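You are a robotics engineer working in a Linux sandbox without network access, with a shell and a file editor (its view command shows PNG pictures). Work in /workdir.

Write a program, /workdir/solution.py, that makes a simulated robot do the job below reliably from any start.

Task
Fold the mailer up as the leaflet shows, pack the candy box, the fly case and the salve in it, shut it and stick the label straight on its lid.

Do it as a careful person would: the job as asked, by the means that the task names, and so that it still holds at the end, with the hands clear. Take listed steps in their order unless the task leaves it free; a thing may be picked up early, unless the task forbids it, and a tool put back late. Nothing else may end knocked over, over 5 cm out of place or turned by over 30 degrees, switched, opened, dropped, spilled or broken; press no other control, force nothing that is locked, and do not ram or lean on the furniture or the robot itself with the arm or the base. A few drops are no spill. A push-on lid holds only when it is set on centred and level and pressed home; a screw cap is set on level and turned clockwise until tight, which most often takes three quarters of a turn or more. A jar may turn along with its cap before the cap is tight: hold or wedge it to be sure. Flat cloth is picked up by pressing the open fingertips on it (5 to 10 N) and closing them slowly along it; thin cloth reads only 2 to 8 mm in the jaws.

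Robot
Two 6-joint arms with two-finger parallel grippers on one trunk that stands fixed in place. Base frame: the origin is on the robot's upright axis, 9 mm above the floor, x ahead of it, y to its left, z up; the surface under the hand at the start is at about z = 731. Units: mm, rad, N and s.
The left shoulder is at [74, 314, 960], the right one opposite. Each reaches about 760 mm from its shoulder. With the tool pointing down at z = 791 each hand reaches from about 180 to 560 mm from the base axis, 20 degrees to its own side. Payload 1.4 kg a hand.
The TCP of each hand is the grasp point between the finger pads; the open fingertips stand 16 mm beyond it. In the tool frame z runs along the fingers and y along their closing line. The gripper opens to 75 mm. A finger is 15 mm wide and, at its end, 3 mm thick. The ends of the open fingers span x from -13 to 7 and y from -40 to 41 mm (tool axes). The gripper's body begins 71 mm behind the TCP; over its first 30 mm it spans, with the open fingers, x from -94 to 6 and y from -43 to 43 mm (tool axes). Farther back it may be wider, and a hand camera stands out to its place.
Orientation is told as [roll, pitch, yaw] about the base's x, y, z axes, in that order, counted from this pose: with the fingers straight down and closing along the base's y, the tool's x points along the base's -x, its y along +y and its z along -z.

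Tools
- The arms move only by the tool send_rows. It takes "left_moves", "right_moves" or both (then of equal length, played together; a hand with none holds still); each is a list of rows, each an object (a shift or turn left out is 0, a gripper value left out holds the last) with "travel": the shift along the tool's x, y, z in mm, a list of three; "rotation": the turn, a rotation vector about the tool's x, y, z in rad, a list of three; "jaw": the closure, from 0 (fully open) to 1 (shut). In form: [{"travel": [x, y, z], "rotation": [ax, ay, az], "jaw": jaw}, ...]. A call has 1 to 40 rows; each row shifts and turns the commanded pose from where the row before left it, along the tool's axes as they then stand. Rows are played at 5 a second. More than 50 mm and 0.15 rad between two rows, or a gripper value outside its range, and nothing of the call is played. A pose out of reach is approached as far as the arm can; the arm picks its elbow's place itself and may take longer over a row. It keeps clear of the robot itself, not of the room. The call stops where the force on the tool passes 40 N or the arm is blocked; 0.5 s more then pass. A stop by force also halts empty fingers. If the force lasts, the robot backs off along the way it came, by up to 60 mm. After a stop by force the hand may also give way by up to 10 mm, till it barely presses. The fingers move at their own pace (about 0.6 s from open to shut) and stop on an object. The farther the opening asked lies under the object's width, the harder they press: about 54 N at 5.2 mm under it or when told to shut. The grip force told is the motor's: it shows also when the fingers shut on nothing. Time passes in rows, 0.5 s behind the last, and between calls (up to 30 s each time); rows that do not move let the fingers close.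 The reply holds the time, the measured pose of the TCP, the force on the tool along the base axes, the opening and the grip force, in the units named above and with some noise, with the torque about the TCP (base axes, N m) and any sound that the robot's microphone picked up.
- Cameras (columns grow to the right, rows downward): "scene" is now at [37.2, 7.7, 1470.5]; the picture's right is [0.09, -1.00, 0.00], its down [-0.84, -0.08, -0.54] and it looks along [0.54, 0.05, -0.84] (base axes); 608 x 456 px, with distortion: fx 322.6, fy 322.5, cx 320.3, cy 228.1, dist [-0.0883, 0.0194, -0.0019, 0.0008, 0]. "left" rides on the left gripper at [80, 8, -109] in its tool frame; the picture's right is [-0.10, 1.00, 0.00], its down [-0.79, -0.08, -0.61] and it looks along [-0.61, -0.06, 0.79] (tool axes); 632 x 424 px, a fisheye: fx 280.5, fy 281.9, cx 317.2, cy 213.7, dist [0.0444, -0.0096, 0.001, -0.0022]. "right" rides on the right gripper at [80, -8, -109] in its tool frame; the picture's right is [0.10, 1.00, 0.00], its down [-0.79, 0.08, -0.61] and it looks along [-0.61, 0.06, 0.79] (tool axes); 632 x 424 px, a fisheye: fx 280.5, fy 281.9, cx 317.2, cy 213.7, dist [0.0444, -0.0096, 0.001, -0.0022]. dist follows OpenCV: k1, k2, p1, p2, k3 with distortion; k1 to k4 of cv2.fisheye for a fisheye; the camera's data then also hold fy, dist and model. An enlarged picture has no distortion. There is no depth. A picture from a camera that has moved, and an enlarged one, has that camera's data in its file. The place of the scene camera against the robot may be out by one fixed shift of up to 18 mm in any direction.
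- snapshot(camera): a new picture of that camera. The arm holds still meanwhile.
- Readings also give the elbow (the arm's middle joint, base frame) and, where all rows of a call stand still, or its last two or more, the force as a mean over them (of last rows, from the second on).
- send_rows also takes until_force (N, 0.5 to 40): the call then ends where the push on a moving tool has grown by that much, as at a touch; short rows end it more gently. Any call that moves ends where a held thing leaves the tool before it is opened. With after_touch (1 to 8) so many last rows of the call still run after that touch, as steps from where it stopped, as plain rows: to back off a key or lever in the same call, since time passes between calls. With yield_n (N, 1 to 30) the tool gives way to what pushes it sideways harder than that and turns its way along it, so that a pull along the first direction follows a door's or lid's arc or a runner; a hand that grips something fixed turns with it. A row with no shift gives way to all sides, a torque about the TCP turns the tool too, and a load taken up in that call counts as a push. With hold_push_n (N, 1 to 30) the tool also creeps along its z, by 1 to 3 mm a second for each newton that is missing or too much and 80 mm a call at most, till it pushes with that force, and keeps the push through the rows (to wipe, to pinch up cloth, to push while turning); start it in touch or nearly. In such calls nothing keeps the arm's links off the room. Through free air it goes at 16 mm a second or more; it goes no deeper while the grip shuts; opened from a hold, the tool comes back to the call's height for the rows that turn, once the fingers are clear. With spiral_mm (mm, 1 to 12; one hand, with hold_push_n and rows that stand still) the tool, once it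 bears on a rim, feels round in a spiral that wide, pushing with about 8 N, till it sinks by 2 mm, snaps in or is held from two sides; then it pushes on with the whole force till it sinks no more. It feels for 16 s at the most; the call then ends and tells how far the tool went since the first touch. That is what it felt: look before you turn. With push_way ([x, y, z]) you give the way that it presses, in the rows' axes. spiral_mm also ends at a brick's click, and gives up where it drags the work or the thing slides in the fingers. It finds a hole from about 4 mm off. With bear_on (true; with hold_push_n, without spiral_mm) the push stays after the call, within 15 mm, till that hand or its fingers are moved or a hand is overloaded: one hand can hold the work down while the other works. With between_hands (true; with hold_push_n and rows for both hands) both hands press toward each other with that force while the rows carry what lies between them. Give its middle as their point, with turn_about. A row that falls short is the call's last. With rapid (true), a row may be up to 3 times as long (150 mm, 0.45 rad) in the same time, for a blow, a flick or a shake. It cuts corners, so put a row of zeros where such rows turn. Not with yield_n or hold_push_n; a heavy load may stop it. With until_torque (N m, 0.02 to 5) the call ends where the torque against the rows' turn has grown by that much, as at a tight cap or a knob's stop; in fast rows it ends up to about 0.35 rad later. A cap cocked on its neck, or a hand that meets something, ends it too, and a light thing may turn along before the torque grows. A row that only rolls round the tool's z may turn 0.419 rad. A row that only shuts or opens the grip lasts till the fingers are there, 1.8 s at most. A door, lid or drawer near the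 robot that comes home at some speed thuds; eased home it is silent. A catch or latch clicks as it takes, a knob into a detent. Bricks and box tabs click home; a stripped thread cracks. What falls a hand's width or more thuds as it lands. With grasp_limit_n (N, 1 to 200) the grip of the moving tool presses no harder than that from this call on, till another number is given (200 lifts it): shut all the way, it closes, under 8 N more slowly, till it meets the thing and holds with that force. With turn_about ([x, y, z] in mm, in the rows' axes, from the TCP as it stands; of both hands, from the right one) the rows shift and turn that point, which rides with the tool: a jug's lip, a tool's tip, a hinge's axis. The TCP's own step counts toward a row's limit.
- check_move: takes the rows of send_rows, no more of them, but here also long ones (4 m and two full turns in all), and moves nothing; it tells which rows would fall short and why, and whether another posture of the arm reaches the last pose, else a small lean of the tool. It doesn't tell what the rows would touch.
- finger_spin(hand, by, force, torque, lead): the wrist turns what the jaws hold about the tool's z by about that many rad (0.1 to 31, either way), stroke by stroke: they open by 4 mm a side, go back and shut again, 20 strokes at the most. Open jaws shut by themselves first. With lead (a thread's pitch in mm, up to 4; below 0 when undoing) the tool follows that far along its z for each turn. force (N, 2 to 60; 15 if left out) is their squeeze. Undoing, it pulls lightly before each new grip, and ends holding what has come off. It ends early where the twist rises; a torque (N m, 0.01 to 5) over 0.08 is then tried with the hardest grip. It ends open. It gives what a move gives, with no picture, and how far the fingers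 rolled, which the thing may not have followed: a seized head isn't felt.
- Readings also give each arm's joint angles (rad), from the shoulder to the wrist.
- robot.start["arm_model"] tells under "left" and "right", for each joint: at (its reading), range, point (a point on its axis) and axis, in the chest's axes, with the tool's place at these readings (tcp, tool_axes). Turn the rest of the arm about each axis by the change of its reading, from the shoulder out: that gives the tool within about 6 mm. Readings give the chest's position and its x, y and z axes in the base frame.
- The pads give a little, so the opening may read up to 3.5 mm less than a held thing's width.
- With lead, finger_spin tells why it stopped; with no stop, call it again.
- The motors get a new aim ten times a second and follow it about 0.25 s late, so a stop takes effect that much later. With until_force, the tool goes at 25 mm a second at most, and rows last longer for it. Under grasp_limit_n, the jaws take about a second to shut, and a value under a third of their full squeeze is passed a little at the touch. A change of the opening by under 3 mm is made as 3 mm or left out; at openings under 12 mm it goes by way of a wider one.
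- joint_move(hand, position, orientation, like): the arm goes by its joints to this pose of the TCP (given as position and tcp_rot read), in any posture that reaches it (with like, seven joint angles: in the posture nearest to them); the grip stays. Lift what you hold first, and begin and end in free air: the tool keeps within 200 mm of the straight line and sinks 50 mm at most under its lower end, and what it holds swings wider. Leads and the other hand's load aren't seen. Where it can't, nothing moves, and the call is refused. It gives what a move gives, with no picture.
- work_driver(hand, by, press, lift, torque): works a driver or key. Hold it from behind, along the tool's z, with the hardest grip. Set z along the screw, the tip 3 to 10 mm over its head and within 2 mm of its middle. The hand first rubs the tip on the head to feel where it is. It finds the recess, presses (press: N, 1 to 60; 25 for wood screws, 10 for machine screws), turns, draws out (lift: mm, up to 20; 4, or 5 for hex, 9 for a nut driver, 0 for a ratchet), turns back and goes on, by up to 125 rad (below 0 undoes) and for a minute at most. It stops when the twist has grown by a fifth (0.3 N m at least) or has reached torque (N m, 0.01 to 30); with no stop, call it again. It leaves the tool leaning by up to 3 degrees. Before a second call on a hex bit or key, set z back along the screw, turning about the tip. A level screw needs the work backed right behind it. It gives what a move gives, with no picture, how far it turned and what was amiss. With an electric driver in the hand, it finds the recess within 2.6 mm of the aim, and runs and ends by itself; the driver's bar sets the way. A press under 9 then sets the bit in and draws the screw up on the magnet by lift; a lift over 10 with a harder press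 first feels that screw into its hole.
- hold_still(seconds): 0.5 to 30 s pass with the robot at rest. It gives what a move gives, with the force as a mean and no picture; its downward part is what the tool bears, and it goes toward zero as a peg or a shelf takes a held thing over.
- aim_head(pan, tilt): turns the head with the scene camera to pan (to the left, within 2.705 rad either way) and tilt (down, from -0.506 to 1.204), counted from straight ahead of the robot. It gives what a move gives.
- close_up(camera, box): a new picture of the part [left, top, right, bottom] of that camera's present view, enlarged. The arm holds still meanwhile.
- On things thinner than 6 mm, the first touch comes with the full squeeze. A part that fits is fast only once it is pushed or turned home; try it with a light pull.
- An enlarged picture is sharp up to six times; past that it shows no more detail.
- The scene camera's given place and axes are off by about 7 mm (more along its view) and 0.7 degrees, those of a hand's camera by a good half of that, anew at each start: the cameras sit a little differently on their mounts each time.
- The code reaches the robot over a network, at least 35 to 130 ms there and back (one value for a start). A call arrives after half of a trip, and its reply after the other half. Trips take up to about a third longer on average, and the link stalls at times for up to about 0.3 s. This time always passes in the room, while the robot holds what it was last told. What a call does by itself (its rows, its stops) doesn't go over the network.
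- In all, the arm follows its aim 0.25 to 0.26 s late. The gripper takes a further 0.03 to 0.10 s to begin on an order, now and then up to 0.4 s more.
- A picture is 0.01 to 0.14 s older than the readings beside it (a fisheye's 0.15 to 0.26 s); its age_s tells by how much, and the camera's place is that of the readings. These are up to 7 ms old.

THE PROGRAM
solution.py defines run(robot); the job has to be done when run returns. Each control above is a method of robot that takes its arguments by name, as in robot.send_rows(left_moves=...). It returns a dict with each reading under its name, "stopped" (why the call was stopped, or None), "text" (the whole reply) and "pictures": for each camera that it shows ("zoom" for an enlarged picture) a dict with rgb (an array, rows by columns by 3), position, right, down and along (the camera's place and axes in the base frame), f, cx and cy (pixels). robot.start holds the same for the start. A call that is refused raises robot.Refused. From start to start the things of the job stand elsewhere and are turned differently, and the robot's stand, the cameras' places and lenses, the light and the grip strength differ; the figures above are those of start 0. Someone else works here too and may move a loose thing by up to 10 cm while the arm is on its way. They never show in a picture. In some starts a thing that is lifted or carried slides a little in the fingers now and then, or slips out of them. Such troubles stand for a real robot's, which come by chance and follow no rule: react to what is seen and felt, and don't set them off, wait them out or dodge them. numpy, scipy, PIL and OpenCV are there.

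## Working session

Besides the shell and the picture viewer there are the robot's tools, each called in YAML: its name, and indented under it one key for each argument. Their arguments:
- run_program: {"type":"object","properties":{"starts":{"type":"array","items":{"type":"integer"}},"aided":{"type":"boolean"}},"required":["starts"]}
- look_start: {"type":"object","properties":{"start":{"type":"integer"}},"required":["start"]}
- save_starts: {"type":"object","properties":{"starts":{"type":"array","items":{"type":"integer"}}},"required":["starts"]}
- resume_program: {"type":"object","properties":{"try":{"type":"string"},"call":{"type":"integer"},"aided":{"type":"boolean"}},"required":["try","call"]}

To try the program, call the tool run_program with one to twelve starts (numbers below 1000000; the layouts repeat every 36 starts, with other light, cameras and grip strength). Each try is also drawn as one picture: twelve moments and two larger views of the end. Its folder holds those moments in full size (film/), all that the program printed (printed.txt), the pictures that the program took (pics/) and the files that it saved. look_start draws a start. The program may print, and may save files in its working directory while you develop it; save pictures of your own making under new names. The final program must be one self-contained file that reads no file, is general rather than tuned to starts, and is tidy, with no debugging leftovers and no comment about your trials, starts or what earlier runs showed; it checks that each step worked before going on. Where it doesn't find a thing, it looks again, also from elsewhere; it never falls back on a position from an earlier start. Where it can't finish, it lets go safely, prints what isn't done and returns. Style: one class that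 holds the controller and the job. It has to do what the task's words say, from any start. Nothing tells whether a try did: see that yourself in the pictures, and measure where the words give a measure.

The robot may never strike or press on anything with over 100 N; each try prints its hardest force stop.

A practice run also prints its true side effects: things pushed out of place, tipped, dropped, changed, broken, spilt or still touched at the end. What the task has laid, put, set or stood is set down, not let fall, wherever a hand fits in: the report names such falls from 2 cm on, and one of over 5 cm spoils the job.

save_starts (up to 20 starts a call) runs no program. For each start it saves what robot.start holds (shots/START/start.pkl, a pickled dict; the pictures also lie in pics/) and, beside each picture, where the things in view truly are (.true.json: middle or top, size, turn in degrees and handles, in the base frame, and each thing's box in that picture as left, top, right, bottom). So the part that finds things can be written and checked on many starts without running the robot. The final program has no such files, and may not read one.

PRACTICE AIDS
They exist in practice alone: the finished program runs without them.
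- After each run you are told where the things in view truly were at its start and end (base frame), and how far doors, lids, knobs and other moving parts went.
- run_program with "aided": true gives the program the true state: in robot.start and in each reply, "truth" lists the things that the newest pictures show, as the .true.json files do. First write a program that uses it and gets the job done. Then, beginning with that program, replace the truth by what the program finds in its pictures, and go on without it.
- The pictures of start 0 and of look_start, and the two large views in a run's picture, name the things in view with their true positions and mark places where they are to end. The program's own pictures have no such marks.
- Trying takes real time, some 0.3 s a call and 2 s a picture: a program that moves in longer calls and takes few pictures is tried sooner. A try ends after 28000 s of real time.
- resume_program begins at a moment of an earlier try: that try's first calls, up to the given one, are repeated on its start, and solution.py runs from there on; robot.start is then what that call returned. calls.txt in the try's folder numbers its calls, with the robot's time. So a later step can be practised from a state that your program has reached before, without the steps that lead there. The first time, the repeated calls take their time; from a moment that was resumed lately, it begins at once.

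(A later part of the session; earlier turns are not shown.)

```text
truly, at the start (base frame, mm): mailer middle [411.0, 75.0, 742.0], turned 114.0 degrees; candy box middle [479.0, 310.0, 749.0], turned 88.0 degrees; mailer inside top [408.0, 73.0, 744.0], turned 114.0 degrees; fly case middle [453.0, 425.0, 749.0], turned -22.0 degrees; salve middle [304.0, 334.0, 749.0], turned 101.0 degrees; label middle [275.0, -318.0, 816.0], turned -79.0 degrees; mailer lid middle [265.0, 11.0, 742.0], turned to -0.0 degrees (shut 90.0, open 0.0); mailer left lid wing middle [306.0, -84.0, 742.0], turned to 0.0 degrees (shut 90.0, open 0.0); mailer tuck flap middle [196.0, -19.0, 742.0], turned to -0.0 degrees (shut 90.0, open 0.0); mailer back wall middle [337.0, 42.0, 742.0], turned to -0.0 degrees (shut 90.0, open 0.0); mailer left back ear middle [384.0, -60.0, 742.0], turned to 0.0 degrees (shut 90.0, open 0.0); mailer right lid wing middle [224.0, 105.0, 742.0], turned to 0.0 degrees (shut 90.0, open 0.0); mailer right inner wall middle [337.0, 245.0, 742.0], turned to -0.0 degrees (shut 90.0, open 0.0); mailer right wall top middle [349.0, 217.0, 742.0], turned to -0.0 degrees (shut 90.0, open 0.0); mailer right back ear middle [294.0, 146.0, 742.0], turned to 0.0 degrees (shut 90.0, open 0.0); mailer right outer wall middle [362.0, 187.0, 742.0], turned to -0.0 degrees (shut 90.0, open 0.0)
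truly, at the end (base frame, mm): mailer middle [427.0, 82.0, 742.0], turned -88.0 degrees; label middle [430.0, 61.0, 800.0], turned -87.0 degrees; label feeder middle [319.0, -309.0, 778.0], turned -79.0 degrees; mailer left wall top middle [423.0, 173.0, 801.0], turned to 83.1 degrees (shut 90.0, open 0.0); mailer left front ear middle [394.0, 171.0, 770.0], turned to 89.4 degrees (shut 90.0, open 0.0); mailer left outer wall middle [423.0, 176.0, 771.0], turned to 89.6 degrees (shut 90.0, open 0.0); mailer left inner wall middle [423.0, 169.0, 773.0], turned to 96.1 degrees (shut 90.0, open 0.0); mailer left lid wing middle [425.0, 163.0, 777.0], turned to 94.7 degrees (shut 90.0, open 0.0); mailer leaflet middle [623.0, 395.0, 873.0], turned -92.0 degrees; mailer front wall middle [375.0, 80.0, 771.0], turned to 89.3 degrees (shut 90.0, open 0.0); mailer tuck flap middle [378.0, 81.0, 770.0], turned to 88.0 degrees (shut 90.0, open 0.0); mailer lid middle [427.0, 83.0, 798.0], turned to 91.5 degrees (shut 90.0, open 0.0)
truly, parts that move: mailer lid turns from 90 (shut) to 0 (open) degrees: -0 at the start, -4.6 to 91.5 on the way, 91.5 at the end; mailer left lid wing turns from 90 (shut) to 0 (open) degrees: 0 at the start, -1.2 to 161.6 on the way, 94.7 at the end; mailer tuck flap turns from 90 (shut) to 0 (open) degrees: -0 at the start, -0 to 110.7 on the way, 88 at the end; mailer back wall turns from 90 (shut) to 0 (open) degrees: -0 at the start, -0 to 150 on the way, 91.2 at the end; mailer left back ear turns from 90 (shut) to 0 (open) degrees: 0 at the start, -15.7 to 159.2 on the way, 89.5 at the end; mailer right lid wing turns from 90 (shut) to 0 (open) degrees: 0 at the start, -13.6 to 162.9 on the way, 95.8 at the end; mailer right inner wall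 turns from 90 (shut) to 0 (open) degrees: -0 at the start, -0 to 124.7 on the way, 90.9 at the end; mailer right wall top turns from 90 (shut) to 0 (open) degrees: -0 at the start, -0 to 93.3 on the way, 88.4 at the end

start 1244: the program ran to its end; ended at 1448 s after 869 calls; force stops 0; side effects: none; picture: runs/108_start1244/film.png
truly, at the start (base frame, mm): mailer middle [445.0, 122.0, 733.0], turned 171.0 degrees; candy box middle [382.0, 320.0, 740.0], turned 157.0 degrees; mailer inside top [444.0, 118.0, 734.0], turned 171.0 degrees; fly case middle [289.0, 390.0, 740.0], turned -84.0 degrees; salve middle [212.0, 439.0, 740.0], turned -87.0 degrees; label middle [371.0, -239.0, 807.0], turned -77.0 degrees; mailer right lid wing middle [319.0, -20.0, 733.0], turned to 0.0 degrees (shut 90.0, open 0.0); mailer right back ear middle [321.0, 61.0, 733.0], turned to 0.0 degrees (shut 90.0, open 0.0); mailer right wall top middle [291.0, 146.0, 733.0], turned to -0.0 degrees (shut 90.0, open 0.0); mailer right inner wall middle [260.0, 150.0, 733.0], turned to -0.0 degrees (shut 90.0, open 0.0); mailer right outer wall middle [323.0, 141.0, 733.0], turned to -0.0 degrees (shut 90.0, open 0.0); mailer lid middle [421.0, -35.0, 733.0], turned to -0.0 degrees (shut 90.0, open 0.0); mailer right front ear middle [345.0, 217.0, 733.0], turned to -0.0 degrees (shut 90.0, open 0.0); mailer back wall middle [432.0, 43.0, 733.0], turned to -0.0 degrees (shut 90.0, open 0.0); mailer tuck flap middle [409.0, -110.0, 733.0], turned to -0.0 degrees (shut 90.0, open 0.0); label feeder middle [416.0, -229.0, 769.0], turned -77.0 degrees
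truly, at the end (base frame, mm): mailer middle [414.0, 116.0, 733.0], turned -92.0 degrees; label middle [413.0, 92.0, 790.0], turned -91.0 degrees; mailer left wall top middle [417.0, 206.0, 792.0], turned to 80.5 degrees (shut 90.0, open 0.0); label feeder middle [416.0, -229.0, 769.0], turned -77.0 degrees; mailer left front ear middle [388.0, 207.0, 761.0], turned to 89.4 degrees (shut 90.0, open 0.0); mailer left outer wall middle [417.0, 209.0, 762.0], turned to 89.6 degrees (shut 90.0, open 0.0); mailer left inner wall middle [417.0, 202.0, 764.0], turned to 98.7 degrees (shut 90.0, open 0.0); mailer left lid wing middle [418.0, 196.0, 768.0], turned to 93.9 degrees (shut 90.0, open 0.0); mailer leaflet middle [541.0, 519.0, 864.0], turned -84.0 degrees; mailer front wall middle [362.0, 118.0, 762.0], turned to 89.3 degrees (shut 90.0, open 0.0); mailer tuck flap middle [365.0, 118.0, 761.0], turned to 88.1 degrees (shut 90.0, open 0.0); mailer lid middle [414.0, 116.0, 789.0], turned to 91.5 degrees (shut 90.0, open 0.0); mailer back wall middle [465.0, 114.0, 762.0], turned to 91.2 degrees (shut 90.0, open 0.0)
truly, parts that move: mailer right lid wing turns from 90 (shut) to 0 (open) degrees: 0 at the start, -14.5 to 161.8 on the way, 95.2 at the end; mailer right back ear turns from 90 (shut) to 0 (open) degrees: 0 at the start, -36.7 to 150.1 on the way, 89.5 at the end; mailer right wall top turns from 90 (shut) to 0 (open) degrees: -0 at the start, -0 to 94.7 on the way, 88.1 at the end; mailer right inner wall turns from 90 (shut) to 0 (open) degrees: -0 at the start, -0 to 129.2 on the way, 91.1 at the end; mailer right outer wall turns from 90 (shut) to 0 (open) degrees: -0 at the start, -0 to 90.5 on the way, 89.5 at the end; mailer lid turns from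 90 (shut) to 0 (open) degrees: -0 at the start, -4.8 to 91.5 on the way, 91.5 at the end; mailer right front ear turns from 90 (shut) to 0 (open) degrees: -0 at the start, -27.9 to 163.5 on the way, 89.4 at the end; mailer back wall turns from 90 (shut) to 0 (open) degrees: -0 at the start, -0.1 to 150.5 on the way, 91.2 at the end

start 1252: the program ran to its end; ended at 1569 s after 965 calls; force stops 0; side effects: none; picture: runs/108_start1252/film.png
truly, at the start (base frame, mm): mailer middle [503.0, 26.0, 751.0], turned 27.0 degrees; candy box middle [338.0, 345.0, 758.0], turned -98.0 degrees; mailer inside top [501.0, 30.0, 752.0], turned 27.0 degrees; fly case middle [410.0, 492.0, 758.0], turned 44.0 degrees; salve middle [227.0, 289.0, 758.0], turned -144.0 degrees; label middle [399.0, -206.0, 825.0], turned -120.0 degrees; mailer tuck flap middle [396.0, 235.0, 751.0], turned to -0.0 degrees (shut 90.0, open 0.0); mailer left inner wall middle [337.0, -59.0, 751.0], turned to -0.0 degrees (shut 90.0, open 0.0); mailer left wall top middle [365.0, -44.0, 751.0], turned to -0.0 degrees (shut 90.0, open 0.0); mailer left outer wall middle [393.0, -30.0, 751.0], turned to -0.0 degrees (shut 90.0, open 0.0); mailer left back ear middle [366.0, 45.0, 751.0], turned to 0.0 degrees (shut 90.0, open 0.0); mailer lid middle [430.0, 168.0, 751.0], turned to -0.0 degrees (shut 90.0, open 0.0); mailer left lid wing middle [338.0, 122.0, 751.0], turned to 0.0 degrees (shut 90.0, open 0.0); mailer left front ear middle [438.0, -95.0, 751.0], turned to -0.0 degrees (shut 90.0, open 0.0); mailer right lid wing middle [522.0, 215.0, 751.0], turned to 0.0 degrees (shut 90.0, open 0.0); label feeder middle [438.0, -229.0, 787.0], turned -120.0 degrees
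truly, at the end (base frame, mm): mailer middle [411.0, 71.0, 751.0], turned -95.0 degrees; label middle [411.0, 48.0, 808.0], turned -95.0 degrees; label feeder middle [438.0, -229.0, 787.0], turned -120.0 degrees; mailer left wall top middle [418.0, 161.0, 809.0], turned to 80.9 degrees (shut 90.0, open 0.0); mailer left front ear middle [389.0, 163.0, 779.0], turned to 89.5 degrees (shut 90.0, open 0.0); mailer left outer wall middle [418.0, 164.0, 780.0], turned to 89.6 degrees (shut 90.0, open 0.0); mailer left inner wall middle [418.0, 157.0, 782.0], turned to 98.3 degrees (shut 90.0, open 0.0); mailer left lid wing middle [418.0, 150.0, 786.0], turned to 98.9 degrees (shut 90.0, open 0.0); mailer leaflet middle [593.0, 488.0, 882.0], turned -89.0 degrees; mailer front wall middle [359.0, 75.0, 780.0], turned to 89.3 degrees (shut 90.0, open 0.0); mailer tuck flap middle [362.0, 75.0, 779.0], turned to 88.1 degrees (shut 90.0, open 0.0); mailer lid middle [411.0, 71.0, 807.0], turned to 91.5 degrees (shut 90.0, open 0.0)
truly, parts that move: mailer tuck flap turns from 90 (shut) to 0 (open) degrees: -0 at the start, -0 to 113.7 on the way, 88.1 at the end; mailer left inner wall turns from 90 (shut) to 0 (open) degrees: -0 at the start, -0 to 133.8 on the way, 98.3 at the end; mailer left wall top turns from 90 (shut) to 0 (open) degrees: -0 at the start, -0 to 96.3 on the way, 80.9 at the end; mailer left outer wall turns from 90 (shut) to 0 (open) degrees: -0 at the start, -0.1 to 90.5 on the way, 89.6 at the end; mailer left back ear turns from 90 (shut) to 0 (open) degrees: 0 at the start, -15.7 to 171 on the way, 89.5 at the end; mailer lid turns from 90 (shut) to 0 (open) degrees: -0 at the start, -4.4 to 91.5 on the way, 91.5 at the end; mailer left lid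 wing turns from 90 (shut) to 0 (open) degrees: 0 at the start, -1.4 to 168.6 on the way, 98.9 at the end; mailer left front ear turns from 90 (shut) to 0 (open) degrees: -0 at the start, -39.5 to 156.3 on the way, 89.5 at the end

start 1250: the program ran to its end; ended at 1434 s after 857 calls; force stops 0; side effects: none; picture: runs/108_start1250/film.png
truly, at the start (base frame, mm): mailer middle [377.0, 163.0, 746.0], turned -93.0 degrees; candy box middle [338.0, 628.0, 753.0], turned 91.0 degrees; mailer inside top [381.0, 163.0, 748.0], turned -93.0 degrees; fly case middle [291.0, 487.0, 753.0], turned -102.0 degrees; salve middle [198.0, 473.0, 753.0], turned -144.0 degrees; label middle [434.0, -160.0, 820.0], turned -63.0 degrees; mailer right front ear middle [292.0, 55.0, 746.0], turned to -0.0 degrees (shut 90.0, open 0.0); mailer right wall top middle [368.0, 8.0, 746.0], turned to -0.0 degrees (shut 90.0, open 0.0); mailer right outer wall middle [370.0, 40.0, 746.0], turned to -0.0 degrees (shut 90.0, open 0.0); mailer right inner wall middle [367.0, -23.0, 746.0], turned to -0.0 degrees (shut 90.0, open 0.0); mailer left inner wall middle [387.0, 349.0, 746.0], turned to -0.0 degrees (shut 90.0, open 0.0); mailer left front ear middle [304.0, 279.0, 746.0], turned to -0.0 degrees (shut 90.0, open 0.0); mailer left wall top middle [385.0, 317.0, 746.0], turned to -0.0 degrees (shut 90.0, open 0.0); mailer left outer wall middle [384.0, 285.0, 746.0], turned to -0.0 degrees (shut 90.0, open 0.0); mailer front wall middle [297.0, 167.0, 746.0], turned to 0.0 degrees (shut 90.0, open 0.0); mailer right back ear middle [450.0, 46.0, 746.0], turned to 0.0 degrees (shut 90.0, open 0.0)
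truly, at the end (base frame, mm): mailer middle [418.0, 127.0, 746.0], turned -93.0 degrees; label middle [416.0, 103.0, 804.0], turned -92.0 degrees; mailer left wall top middle [422.0, 217.0, 805.0], turned to 79.3 degrees (shut 90.0, open 0.0); mailer left front ear middle [392.0, 218.0, 774.0], turned to 89.5 degrees (shut 90.0, open 0.0); mailer left outer wall middle [422.0, 220.0, 775.0], turned to 89.6 degrees (shut 90.0, open 0.0); mailer left inner wall middle [421.0, 213.0, 777.0], turned to 99.9 degrees (shut 90.0, open 0.0); mailer left lid wing middle [422.0, 206.0, 781.0], turned to 96.5 degrees (shut 90.0, open 0.0); mailer front wall middle [366.0, 129.0, 775.0], turned to 89.3 degrees (shut 90.0, open 0.0); mailer tuck flap middle [369.0, 129.0, 774.0], turned to 88.1 degrees (shut 90.0, open 0.0); mailer lid middle [418.0, 127.0, 802.0], turned to 91.5 degrees (shut 90.0, open 0.0); mailer leaflet middle [534.0, 611.0, 877.0], turned -81.0 degrees; label feeder middle [475.0, -140.0, 782.0], turned -63.0 degrees; mailer back wall middle [468.0, 124.0, 775.0], turned to 91.2 degrees (shut 90.0, open 0.0); mailer right wall top middle [414.0, 37.0, 804.0], turned to 88.9 degrees (shut 90.0, open 0.0); mailer right front ear middle [384.0, 38.0, 774.0], turned to 89.4 degrees (shut 90.0, open 0.0); mailer right lid wing middle [415.0, 46.0, 781.0], turned to 92.1 degrees (shut 90.0, open 0.0)
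truly, parts that move: mailer right front ear turns from 90 (shut) to 0 (open) degrees: -0 at the start, -25.5 to 160.6 on the way, 89.4 at the end; mailer right wall top turns from 90 (shut) to 0 (open) degrees: -0 at the start, -0 to 93.3 on the way, 88.9 at the end; mailer right outer wall turns from 90 (shut) to 0 (open) degrees: -0 at the start, -0 to 90.5 on the way, 89.5 at the end; mailer right inner wall turns from 90 (shut) to 0 (open) degrees: -0 at the start, -1 to 122.6 on the way, 90.4 at the end; mailer left inner wall turns from 90 (shut) to 0 (open) degrees: -0 at the start, -0 to 130.3 on the way, 99.9 at the end; mailer left front ear turns from 90 (shut) to 0 (open) degrees: -0 at the start, -25.5 to 156.2 on the way, 89.5 at the end; mailer left wall top turns from 90 (shut) to 0 (open) degrees: -0 at the start, -0 to 94.8 on the way, 79.3 at the end; mailer left outer wall turns from 90 (shut) to 0 (open) degrees: -0 at the start, -0.3 to 90.5 on the way, 89.6 at the end

start 1257: the program ran to its end; ended at 1584 s after 953 calls; force stops 0; side effects: none; picture: runs/108_start1257/film.png
truly, at the start (base frame, mm): mailer middle [339.0, 0.0, 732.0], turned -66.0 degrees; candy box middle [213.0, 401.0, 739.0], turned 134.0 degrees; mailer inside top [343.0, 2.0, 734.0], turned -66.0 degrees; fly case middle [383.0, 340.0, 739.0], turned 84.0 degrees; salve middle [301.0, 304.0, 739.0], turned 8.0 degrees; label middle [551.0, -189.0, 806.0], turned -112.0 degrees; mailer front wall middle [266.0, -32.0, 732.0], turned to 0.0 degrees (shut 90.0, open 0.0); mailer left front ear middle [221.0, 71.0, 732.0], turned to -0.0 degrees (shut 90.0, open 0.0); mailer right front ear middle [312.0, -134.0, 732.0], turned to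 -0.0 degrees (shut 90.0, open 0.0); mailer left outer wall middle [289.0, 112.0, 732.0], turned to -0.0 degrees (shut 90.0, open 0.0); mailer right outer wall middle [389.0, -112.0, 732.0], turned to -0.0 degrees (shut 90.0, open 0.0); mailer back wall middle [413.0, 33.0, 732.0], turned to -0.0 degrees (shut 90.0, open 0.0); mailer left inner wall middle [263.0, 171.0, 732.0], turned to -0.0 degrees (shut 90.0, open 0.0); mailer left wall top middle [276.0, 142.0, 732.0], turned to -0.0 degrees (shut 90.0, open 0.0); mailer right wall top middle [402.0, -141.0, 732.0], turned to -0.0 degrees (shut 90.0, open 0.0); mailer left back ear middle [366.0, 135.0, 732.0], turned to 0.0 degrees (shut 90.0, open 0.0)
truly, at the end (base frame, mm): mailer middle [421.0, 101.0, 732.0], turned -89.0 degrees; label middle [425.0, 81.0, 790.0], turned -89.0 degrees; mailer leaflet middle [530.0, 465.0, 863.0], turned -76.0 degrees; mailer left wall top middle [419.0, 191.0, 791.0], turned to 81.6 degrees (shut 90.0, open 0.0); mailer left front ear middle [390.0, 190.0, 760.0], turned to 89.4 degrees (shut 90.0, open 0.0); mailer left outer wall middle [419.0, 194.0, 761.0], turned to 89.6 degrees (shut 90.0, open 0.0); mailer left inner wall middle [419.0, 187.0, 763.0], turned to 97.6 degrees (shut 90.0, open 0.0); mailer left lid wing middle [421.0, 182.0, 767.0], turned to 93.5 degrees (shut 90.0, open 0.0); mailer front wall middle [369.0, 100.0, 761.0], turned to 89.3 degrees (shut 90.0, open 0.0); mailer tuck flap middle [372.0, 100.0, 760.0], turned to 88.1 degrees (shut 90.0, open 0.0); mailer lid middle [422.0, 101.0, 788.0], turned to 91.5 degrees (shut 90.0, open 0.0); mailer back wall middle [472.0, 102.0, 761.0], turned to 91.2 degrees (shut 90.0, open 0.0)
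truly, parts that move: mailer front wall turns from 90 (shut) to 0 (open) degrees: 0 at the start, 0 to 147 on the way, 89.3 at the end; mailer left front ear turns from 90 (shut) to 0 (open) degrees: -0 at the start, -27.9 to 153.6 on the way, 89.4 at the end; mailer right front ear turns from 90 (shut) to 0 (open) degrees: -0 at the start, -27.9 to 162.8 on the way, 89.4 at the end; mailer left outer wall turns from 90 (shut) to 0 (open) degrees: -0 at the start, -0 to 90.5 on the way, 89.6 at the end; mailer right outer wall turns from 90 (shut) to 0 (open) degrees: -0 at the start, -0 to 90.5 on the way, 89.5 at the end; mailer back wall turns from 90 (shut) to 0 (open) degrees: -0 at the start, -0 to 151.3 on the way, 91.2 at the end; mailer left inner wall turns from 90 (shut) to 0 (open) degrees: -0 at the start, -0 to 134.8 on the way, 97.6 at the end; mailer left wall top turns from 90 (shut) to 0 (open) degrees: -0 at the start, -0 to 95.4 on the way, 81.6 at the end

start 1236: the program ran to its end; ended at 1493 s after 849 calls; force stops 0; side effects: none; picture: runs/108_start1236/film.png
truly, at the start (base frame, mm): mailer middle [359.0, -144.0, 734.0], turned 32.0 degrees; candy box middle [579.0, 344.0, 741.0], turned 101.0 degrees; mailer inside top [356.0, -140.0, 736.0], turned 32.0 degrees; fly case middle [452.0, 378.0, 741.0], turned 75.0 degrees; salve middle [391.0, 224.0, 741.0], turned 124.0 degrees; label middle [237.0, -380.0, 808.0], turned -90.0 degrees; mailer back wall middle [316.0, -75.0, 734.0], turned to -0.0 degrees (shut 90.0, open 0.0); mailer left back ear middle [221.0, -137.0, 734.0], turned to 0.0 degrees (shut 90.0, open 0.0); mailer left outer wall middle [255.0, -209.0, 734.0], turned to -0.0 degrees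 (shut 90.0, open 0.0); mailer front wall middle [401.0, -211.0, 734.0], turned to 0.0 degrees (shut 90.0, open 0.0); mailer right lid wing middle [361.0, 47.0, 734.0], turned to 0.0 degrees (shut 90.0, open 0.0); mailer left wall top middle [228.0, -226.0, 734.0], turned to -0.0 degrees (shut 90.0, open 0.0); mailer lid middle [274.0, -9.0, 734.0], turned to -0.0 degrees (shut 90.0, open 0.0); mailer left front ear middle [306.0, -270.0, 734.0], turned to -0.0 degrees (shut 90.0, open 0.0); mailer left lid wing middle [186.0, -63.0, 734.0], turned to 0.0 degrees (shut 90.0, open 0.0); mailer right back ear middle [412.0, -17.0, 734.0], turned to 0.0 degrees (shut 90.0, open 0.0)
truly, at the end (base frame, mm): mailer middle [446.0, 32.0, 734.0], turned -88.0 degrees; label middle [448.0, 8.0, 792.0], turned -90.0 degrees; label feeder middle [282.0, -380.0, 770.0], turned -90.0 degrees; mailer left wall top middle [442.0, 122.0, 793.0], turned to 82.9 degrees (shut 90.0, open 0.0); mailer left front ear middle [413.0, 121.0, 762.0], turned to 89.4 degrees (shut 90.0, open 0.0); mailer left outer wall middle [442.0, 126.0, 764.0], turned to 89.6 degrees (shut 90.0, open 0.0); mailer left inner wall middle [442.0, 118.0, 765.0], turned to 96.3 degrees (shut 90.0, open 0.0); mailer left lid wing middle [444.0, 112.0, 769.0], turned to 95.5 degrees (shut 90.0, open 0.0); mailer right wall top middle [450.0, -58.0, 793.0], turned to 87.0 degrees (shut 90.0, open 0.0); mailer right front ear middle [420.0, -59.0, 762.0], turned to 89.4 degrees (shut 90.0, open 0.0)
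truly, parts that move: mailer back wall turns from 90 (shut) to 0 (open) degrees: -0 at the start, -0 to 150.2 on the way, 91.2 at the end; mailer left back ear turns from 90 (shut) to 0 (open) degrees: 0 at the start, -16 to 154.2 on the way, 89.5 at the end; mailer left outer wall turns from 90 (shut) to 0 (open) degrees: -0 at the start, -0 to 90.7 on the way, 89.6 at the end; mailer front wall turns from 90 (shut) to 0 (open) degrees: 0 at the start, 0 to 145.5 on the way, 89.3 at the end; mailer right lid wing turns from 90 (shut) to 0 (open) degrees: 0 at the start, -14 to 162.1 on the way, 95.5 at the end; mailer left wall top turns from 90 (shut) to 0 (open) degrees: -0 at the start, -0 to 94 on the way, 82.9 at the end; mailer lid turns from 90 (shut) to 0 (open) degrees: -0 at the start, -3.8 to 91.5 on the way, 91.5 at the end; mailer left front ear turns from 90 (shut) to 0 (open) degrees: -0 at the start, -25.6 to 172 on the way, 89.4 at the end

start 1234: the program ran to its end; ended at 1409 s after 855 calls; force stops 0; side effects: none; picture: runs/108_start1234/film.png
truly, at the start (base frame, mm): mailer middle [273.0, -8.0, 736.0], turned -99.0 degrees; candy box middle [415.0, 274.0, 743.0], turned -145.0 degrees; mailer inside top [277.0, -8.0, 738.0], turned -99.0 degrees; fly case middle [414.0, 445.0, 743.0], turned 19.0 degrees; salve middle [239.0, 427.0, 743.0], turned 33.0 degrees; label middle [474.0, -291.0, 810.0], turned -68.0 degrees; mailer back wall middle [352.0, -20.0, 736.0], turned to -0.0 degrees (shut 90.0, open 0.0); mailer right outer wall middle [254.0, -129.0, 736.0], turned to -0.0 degrees (shut 90.0, open 0.0); mailer front wall middle [193.0, 4.0, 736.0], turned to 0.0 degrees (shut 90.0, open 0.0);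 mailer right back ear middle [334.0, -131.0, 736.0], turned to 0.0 degrees (shut 90.0, open 0.0); mailer right front ear middle [177.0, -107.0, 736.0], turned to -0.0 degrees (shut 90.0, open 0.0); mailer right wall top middle [249.0, -161.0, 736.0], turned to -0.0 degrees (shut 90.0, open 0.0); mailer right inner wall middle [244.0, -192.0, 736.0], turned to -0.0 degrees (shut 90.0, open 0.0); mailer left inner wall middle [301.0, 176.0, 736.0], turned to -0.0 degrees (shut 90.0, open 0.0); mailer lid middle [430.0, -32.0, 736.0], turned to -0.0 degrees (shut 90.0, open 0.0); mailer left outer wall middle [291.0, 113.0, 736.0], turned to -0.0 degrees (shut 90.0, open 0.0)
truly, at the end (base frame, mm): mailer middle [431.0, 31.0, 736.0], turned -88.0 degrees; label middle [430.0, 9.0, 794.0], turned -88.0 degrees; mailer leaflet middle [585.0, 424.0, 868.0], turned -88.0 degrees; label feeder middle [517.0, -275.0, 772.0], turned -68.0 degrees; mailer left wall top middle [428.0, 122.0, 795.0], turned to 81.6 degrees (shut 90.0, open 0.0); mailer left front ear middle [399.0, 120.0, 764.0], turned to 89.4 degrees (shut 90.0, open 0.0); mailer left outer wall middle [428.0, 125.0, 766.0], turned to 89.6 degrees (shut 90.0, open 0.0); mailer left inner wall middle [428.0, 118.0, 767.0], turned to 97.6 degrees (shut 90.0, open 0.0); mailer left lid wing middle [430.0, 111.0, 771.0], turned to 96.6 degrees (shut 90.0, open 0.0); mailer right wall top middle [435.0, -59.0, 795.0], turned to 88.8 degrees (shut 90.0, open 0.0); mailer right front ear middle [405.0, -60.0, 764.0], turned to 89.4 degrees (shut 90.0, open 0.0)
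truly, parts that move: mailer back wall turns from 90 (shut) to 0 (open) degrees: -0 at the start, -0.1 to 153 on the way, 91.2 at the end; mailer right outer wall turns from 90 (shut) to 0 (open) degrees: -0 at the start, -0 to 90.5 on the way, 89.5 at the end; mailer front wall turns from 90 (shut) to 0 (open) degrees: 0 at the start, 0 to 146.9 on the way, 89.3 at the end; mailer right back ear turns from 90 (shut) to 0 (open) degrees: 0 at the start, -46.6 to 172 on the way, 89.5 at the end; mailer right front ear turns from 90 (shut) to 0 (open) degrees: -0 at the start, -27.9 to 163.1 on the way, 89.4 at the end; mailer right wall top turns from 90 (shut) to 0 (open) degrees: -0 at the start, -1 to 93.8 on the way, 88.8 at the end; mailer right inner wall turns from 90 (shut) to 0 (open) degrees: -0 at the start, -1 to 125.5 on the way, 90.5 at the end; mailer left inner wall turns from 90 (shut) to 0 (open) degrees: -0 at the start, -7.1 to 128.8 on the way, 97.6 at the end

start 1229: the program ran to its end; ended at 1546 s after 943 calls; force stops 0; side effects: none; picture: runs/108_start1229/film.png
truly, at the start (base frame, mm): mailer middle [421.0, 7.0, 747.0], turned 82.0 degrees; candy box middle [473.0, 353.0, 754.0], turned 178.0 degrees; mailer inside top [417.0, 8.0, 748.0], turned 82.0 degrees; fly case middle [376.0, 476.0, 754.0], turned 159.0 degrees; salve middle [400.0, 273.0, 754.0], turned -21.0 degrees; label middle [475.0, -306.0, 820.0], turned -59.0 degrees; mailer right back ear middle [357.0, 129.0, 747.0], turned to 0.0 degrees (shut 90.0, open 0.0); mailer right lid wing middle [276.0, 131.0, 747.0], turned to 0.0 degrees (shut 90.0, open 0.0); mailer right inner wall middle [446.0, 192.0, 747.0], turned to -0.0 degrees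 (shut 90.0, open 0.0); mailer right wall top middle [442.0, 161.0, 747.0], turned to -0.0 degrees (shut 90.0, open 0.0); mailer right outer wall middle [437.0, 129.0, 747.0], turned to -0.0 degrees (shut 90.0, open 0.0); mailer lid middle [263.0, 29.0, 747.0], turned to -0.0 degrees (shut 90.0, open 0.0); mailer back wall middle [341.0, 18.0, 747.0], turned to -0.0 degrees (shut 90.0, open 0.0); mailer right front ear middle [514.0, 108.0, 747.0], turned to -0.0 degrees (shut 90.0, open 0.0); label feeder middle [514.0, -282.0, 783.0], turned -59.0 degrees; mailer tuck flap middle [188.0, 39.0, 747.0], turned to -0.0 degrees (shut 90.0, open 0.0)
truly, at the end (base frame, mm): mailer middle [441.0, 50.0, 747.0], turned -88.0 degrees; label middle [442.0, 25.0, 804.0], turned -87.0 degrees; label feeder middle [514.0, -282.0, 783.0], turned -59.0 degrees; mailer left wall top middle [438.0, 140.0, 805.0], turned to 85.2 degrees (shut 90.0, open 0.0); mailer left front ear middle [408.0, 139.0, 775.0], turned to 89.4 degrees (shut 90.0, open 0.0); mailer left outer wall middle [438.0, 143.0, 776.0], turned to 89.5 degrees (shut 90.0, open 0.0); mailer left inner wall middle [438.0, 136.0, 777.0], turned to 94.1 degrees (shut 90.0, open 0.0); mailer left lid wing middle [439.0, 129.0, 781.0], turned to 96.5 degrees (shut 90.0, open 0.0); mailer front wall middle [389.0, 48.0, 775.0], turned to 89.3 degrees (shut 90.0, open 0.0); mailer tuck flap middle [392.0, 48.0, 775.0], turned to 88.1 degrees (shut 90.0, open 0.0)
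truly, parts that move: mailer right back ear turns from 90 (shut) to 0 (open) degrees: 0 at the start, -35.4 to 159.9 on the way, 89.5 at the end; mailer right lid wing turns from 90 (shut) to 0 (open) degrees: 0 at the start, -14.8 to 165.3 on the way, 96.9 at the end; mailer right inner wall turns from 90 (shut) to 0 (open) degrees: -0 at the start, -0.1 to 126.8 on the way, 91.7 at the end; mailer right wall top turns from 90 (shut) to 0 (open) degrees: -0 at the start, -0 to 93.9 on the way, 87.5 at the end; mailer right outer wall turns from 90 (shut) to 0 (open) degrees: -0 at the start, -0 to 90.5 on the way, 89.5 at the end; mailer lid turns from 90 (shut) to 0 (open) degrees: -0 at the start, -4 to 91.5 on the way, 91.5 at the end; mailer back wall turns from 90 (shut) to 0 (open) degrees: -0 at the start, -0.1 to 150.2 on the way, 91.2 at the end; mailer right front ear turns from 90 (shut) to 0 (open) degrees: -0 at the start, -27.9 to 163.8 on the way, 89.4 at the end

start 1251: the program ran to its end; ended at 1417 s after 875 calls; force stops 0; side effects: none; picture: runs/108_start1251/film.png
truly, at the start (base frame, mm): mailer middle [401.0, -152.0, 738.0], turned -116.0 degrees; candy box middle [559.0, 110.0, 745.0], turned 72.0 degrees; mailer inside top [404.0, -154.0, 740.0], turned -116.0 degrees; fly case middle [350.0, 54.0, 745.0], turned -135.0 degrees; salve middle [420.0, 158.0, 745.0], turned 12.0 degrees; label middle [490.0, -433.0, 812.0], turned -78.0 degrees; mailer left front ear middle [379.0, -16.0, 738.0], turned to -0.0 degrees (shut 90.0, open 0.0); mailer right front ear middle [280.0, -218.0, 738.0], turned to -0.0 degrees (shut 90.0, open 0.0); mailer front wall middle [329.0, -117.0, 738.0], turned to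 0.0 degrees (shut 90.0, open 0.0); mailer right outer wall middle [347.0, -262.0, 738.0], turned to -0.0 degrees (shut 90.0, open 0.0); mailer right wall top middle [333.0, -291.0, 738.0], turned to -0.0 degrees (shut 90.0, open 0.0); mailer left inner wall middle [483.0, 15.0, 738.0], turned to -0.0 degrees (shut 90.0, open 0.0); mailer left wall top middle [469.0, -13.0, 738.0], turned to -0.0 degrees (shut 90.0, open 0.0); mailer left outer wall middle [455.0, -42.0, 738.0], turned to -0.0 degrees (shut 90.0, open 0.0); mailer right inner wall middle [319.0, -319.0, 738.0], turned to -0.0 degrees (shut 90.0, open 0.0); mailer right back ear middle [422.0, -288.0, 738.0], turned to 0.0 degrees (shut 90.0, open 0.0)
truly, at the end (base frame, mm): mailer middle [441.0, 32.0, 738.0], turned -89.0 degrees; label middle [446.0, 10.0, 796.0], turned -88.0 degrees; label feeder middle [535.0, -424.0, 774.0], turned -78.0 degrees; mailer left wall top middle [440.0, 122.0, 797.0], turned to 83.9 degrees (shut 90.0, open 0.0); mailer left front ear middle [410.0, 121.0, 766.0], turned to 89.4 degrees (shut 90.0, open 0.0); mailer left outer wall middle [440.0, 125.0, 768.0], turned to 89.5 degrees (shut 90.0, open 0.0); mailer left inner wall middle [440.0, 118.0, 769.0], turned to 95.4 degrees (shut 90.0, open 0.0); mailer left lid wing middle [441.0, 112.0, 773.0], turned to 94.4 degrees (shut 90.0, open 0.0); mailer right wall top middle [443.0, -58.0, 797.0], turned to 88.3 degrees (shut 90.0, open 0.0); mailer right front ear middle [414.0, -59.0, 766.0], turned to 89.4 degrees (shut 90.0, open 0.0)
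truly, parts that move: mailer left front ear turns from 90 (shut) to 0 (open) degrees: -0 at the start, -31.6 to 152.4 on the way, 89.4 at the end; mailer right front ear turns from 90 (shut) to 0 (open) degrees: -0 at the start, -31.6 to 160.4 on the way, 89.4 at the end; mailer front wall turns from 90 (shut) to 0 (open) degrees: 0 at the start, 0 to 147.8 on the way, 89.3 at the end; mailer right outer wall turns from 90 (shut) to 0 (open) degrees: -0 at the start, -0 to 90.5 on the way, 89.5 at the end; mailer right wall top turns from 90 (shut) to 0 (open) degrees: -0 at the start, -0 to 94.2 on the way, 88.3 at the end; mailer left inner wall turns from 90 (shut) to 0 (open) degrees: -0 at the start, -0 to 133.6 on the way, 95.4 at the end; mailer left wall top turns from 90 (shut) to 0 (open) degrees: -0 at the start, -0 to 93.6 on the way, 83.9 at the end; mailer left outer wall turns from 90 (shut) to 0 (open) degrees: -0 at the start, -0 to 90.5 on the way, 89.5 at the end
```

```bash
cd /workdir && ls && wc -l base.py card.py vis.py track.py things.py c1.py c2.py c3.py c4.py && tail -60 runs/108_start737/printed.txt | cut -c1-260
```

```text
a.png
all.py
an1.py
an2.py
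an3.py
an4.py
an5.py
b.png
base.py
c1.py
c2.py
c3.py
c4.py
cal_all.pkl
card.py
ctl.py
data29.pkl
dev.py
dry.py
e.py
e1.py
ends.py
ev.py
geo.py
hc.py
job.py
lab.py
last.sh
lay.pkl
lg.sh
lint.py
m0.png
m1.png
m2.png
mk.py
mkdata.py
mont.py
o1.txt
o2.txt
off.py
old
oor.py
pics
rect.py
runs
sh.py
shots
solution.py
start0
steps.sh
sub.py
summ.py
t.py
t2.py
things.py
top.py
tr.py
track.py
tt.py
vis.py
   194 base.py
    43 card.py
    90 vis.py
   166 track.py
    84 things.py
   384 c1.py
   185 c2.py
   297 c3.py
   486 c4.py
  1929 total
  ! 137 right hand out of reach, approached as far as the arm can: row 12 (row 12: joint 4 at its end (1 is at the shoulder); short by 4.0 mm and 0.0 rad)
[140 slide] 129s | err 0,0,0.0 at 435,-40,0
[153 raise_inner_l] 161s Lt=7~0 Li=68~77 | err 0,-1,0.0 at 435,-40,0
  # first -22 20
[166 crease_wall_-] 193s F~24 Li=68~78 | err 0,-1,0.2 at 438,-41,0
  # first 50 20
[179 crease_wall_1] 225s B~19 | err 0,-0,0.2 at 435,-38,0
[203 bend_front] 276s F=92~92 Lfe=-29~-30 Rfe=-29~-30 | err -2,-1,0.3 tilt20 at 437,-38,0
[220 lift_back] 320s B~37 Li=68~77 | err 1,-1,-0.4 at 434,-36,2
[243 bend_back] 378s B~73 Lt=6~-0 | err 2,-0,-0.0 at 426,-44,0
[266 bend_back] 425s B~90 Lbe~-14 Rbe=-14~-14 | err 1,0,-0.1 at 425,-44,0
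[285 fold_ear_l_1] 460s B~80 Lbe~92 | err 1,-0,0.0 at 427,-44,-1
[305 fold_ear_l_-] 495s F~82 Lfe~92 | err 1,-1,0.0 at 427,-44,-1
[319 nudge_walls_l] 528s F~91 B~90 | err 1,-0,-0.1 at 428,-44,-1
[339 pull_side_l] 559s Lo~48 Li=20~32 | err 2,-1,-0.2 at 429,-43,-1
[357 roll_side_l] 591s Lt=28~48 Li=71~51 | err 1,-0,-0.0 at 429,-43,-1
[374 crease_top_l] 630s Lt=40~45 Li~67 | err 1,-0,-0.0 at 429,-57,-1
[418 seat_tab_l] 705s | err 1,0,-0.1 at 430,-57,-1
[435 crease_top_l] 745s Lt=55~44 Li~77 | err 1,0,-0.3 at 431,-57,-1
  ! 453 heard: click
[459 seat_tab_l] 786s Lbe~81 Lo~91 Lt~91 Li~99 | err 1,0,-0.1 at 432,-57,-1
[473 press_top_l_2] 808s | err 1,0,-0.1 at 432,-58,-1
[480 shift] 824s Lfe=89~90 Lbe=89~90 Lo=90~90 Lt=87~90 Li=92~90 | err 1,-1,-0.4 at 418,10,8
[493 raise_inner_r] 855s Rt=9~-0 Ri=67~78 | err 1,-1,-0.4 at 419,9,8
[512 fold_ear_r_1] 890s Rbe~100 Rt=6~-0 | err 1,-0,-0.1 at 420,7,5
[531 fold_ear_r_-] 926s Rfe=93~95 | err 1,-1,0.1 at 421,7,4
[538 shift] 941s Lt=85~90 Li=94~90 | err 1,-1,-0.3 at 434,41,8
[557 pull_side_r] 972s Ro~43 Ri=24~36 | err 1,-1,0.3 at 436,41,7
[575 roll_side_r] 1003s Ro~50 Rt=26~51 Ri=70~47 | err 2,-1,-0.4 at 438,41,7
[589 crease_top_r] 1041s Rt=54~48 Ri~74 | err 2,-1,-0.6 at 438,42,7
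  ! 620 heard: click
  ! 625 right hand out of reach, approached as far as the arm can: row 15 (row 15: joint 4 at its end (1 is at the shoulder); short by 5.0 mm and 0.017 rad)
[628 seat_tab_r] 1103s Ro~91 Rt~92 Ri~103 | err 2,-1,-0.4 at 440,41,7
[641 press_top_r_1] 1124s | err 2,-1,0.5 at 439,40,7
  # drag candy box [496.2 246.7] [-20  60] (0, 20, 20)
[658 drag_c] 1139s Rbe~90 Ri~90 | err 1,-1,0.4 at 439,41,6
  # hand sees candy box False [0. 0.] 0
[673 mid] 1155s F=90~89 B=89~89 | err 1,-1,0.4 at 439,41,6
[681 pack_c] 1170s | err 1,-0,-0.5 at 439,40,7
  # hand sees salve True [0.3 2.3] 0
[697 mid] 1186s | err 1,-0,-0.5 at 439,40,7
[705 pack_s] 1201s | err 0,-1,0.2 at 437,40,7
  # hand sees fly case True [4.8 3.2] -1
[719 mid] 1216s | err 1,-1,0.2 at 437,41,7
[729 pack_f] 1233s | err 1,-1,0.2 at 437,41,7
[755 fold_wing_l] 1276s Lw=99~99 | err 2,-1,-0.5 at 437,46,8
[780 fold_wing_r] 1320s Rw~100 | err 1,-0,0.1 at 438,41,7
[794 fold_tuck] 1352s lid~34 tuck=47~44 Lw=98~79 Rw~81 | err 1,-1,-0.1 at 461,48,8
[816 shut_lid] 1401s lid~55 tuck=48~73 Lw=98~75 | err 0,-0,-0.1 at 467,48,2
[835 fold_tuck] 1454s lid~41 tuck=47~60 Lw=98~81 | err 1,-1,-0.5 at 504,56,4
[858 shut_lid] 1504s lid~95 tuck=48~81 Lw=98~72 Rw~65 | err 1,-1,-0.3 at 480,46,11
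  # above 0.19050889
[880 fold_tuck] 1563s lid~27 Lw=98~72 | err 1,-1,0.2 at 496,65,22
[902 shut_lid] 1614s lid~93 tuck=48~80 Lw=98~74 | err 1,-1,0.2 at 501,70,16
  # above 0.19155534
[924 fold_tuck] 1673s lid~30 tuck=52~49 Lt=88~90 Li=92~90 Rw~74 | err 1,-1,0.2 at 509,75,18
[948 shut_lid] 1725s lid~92 tuck=50~80 Lw=98~71 Rw~67 | err 1,-1,0.4 at 520,77,12
  # above 0.18691683
Stopped, as the lid does not shut. Not done: shutting the lid, sticking the label on.
                                                                                                                                                                                                                                                                    
```

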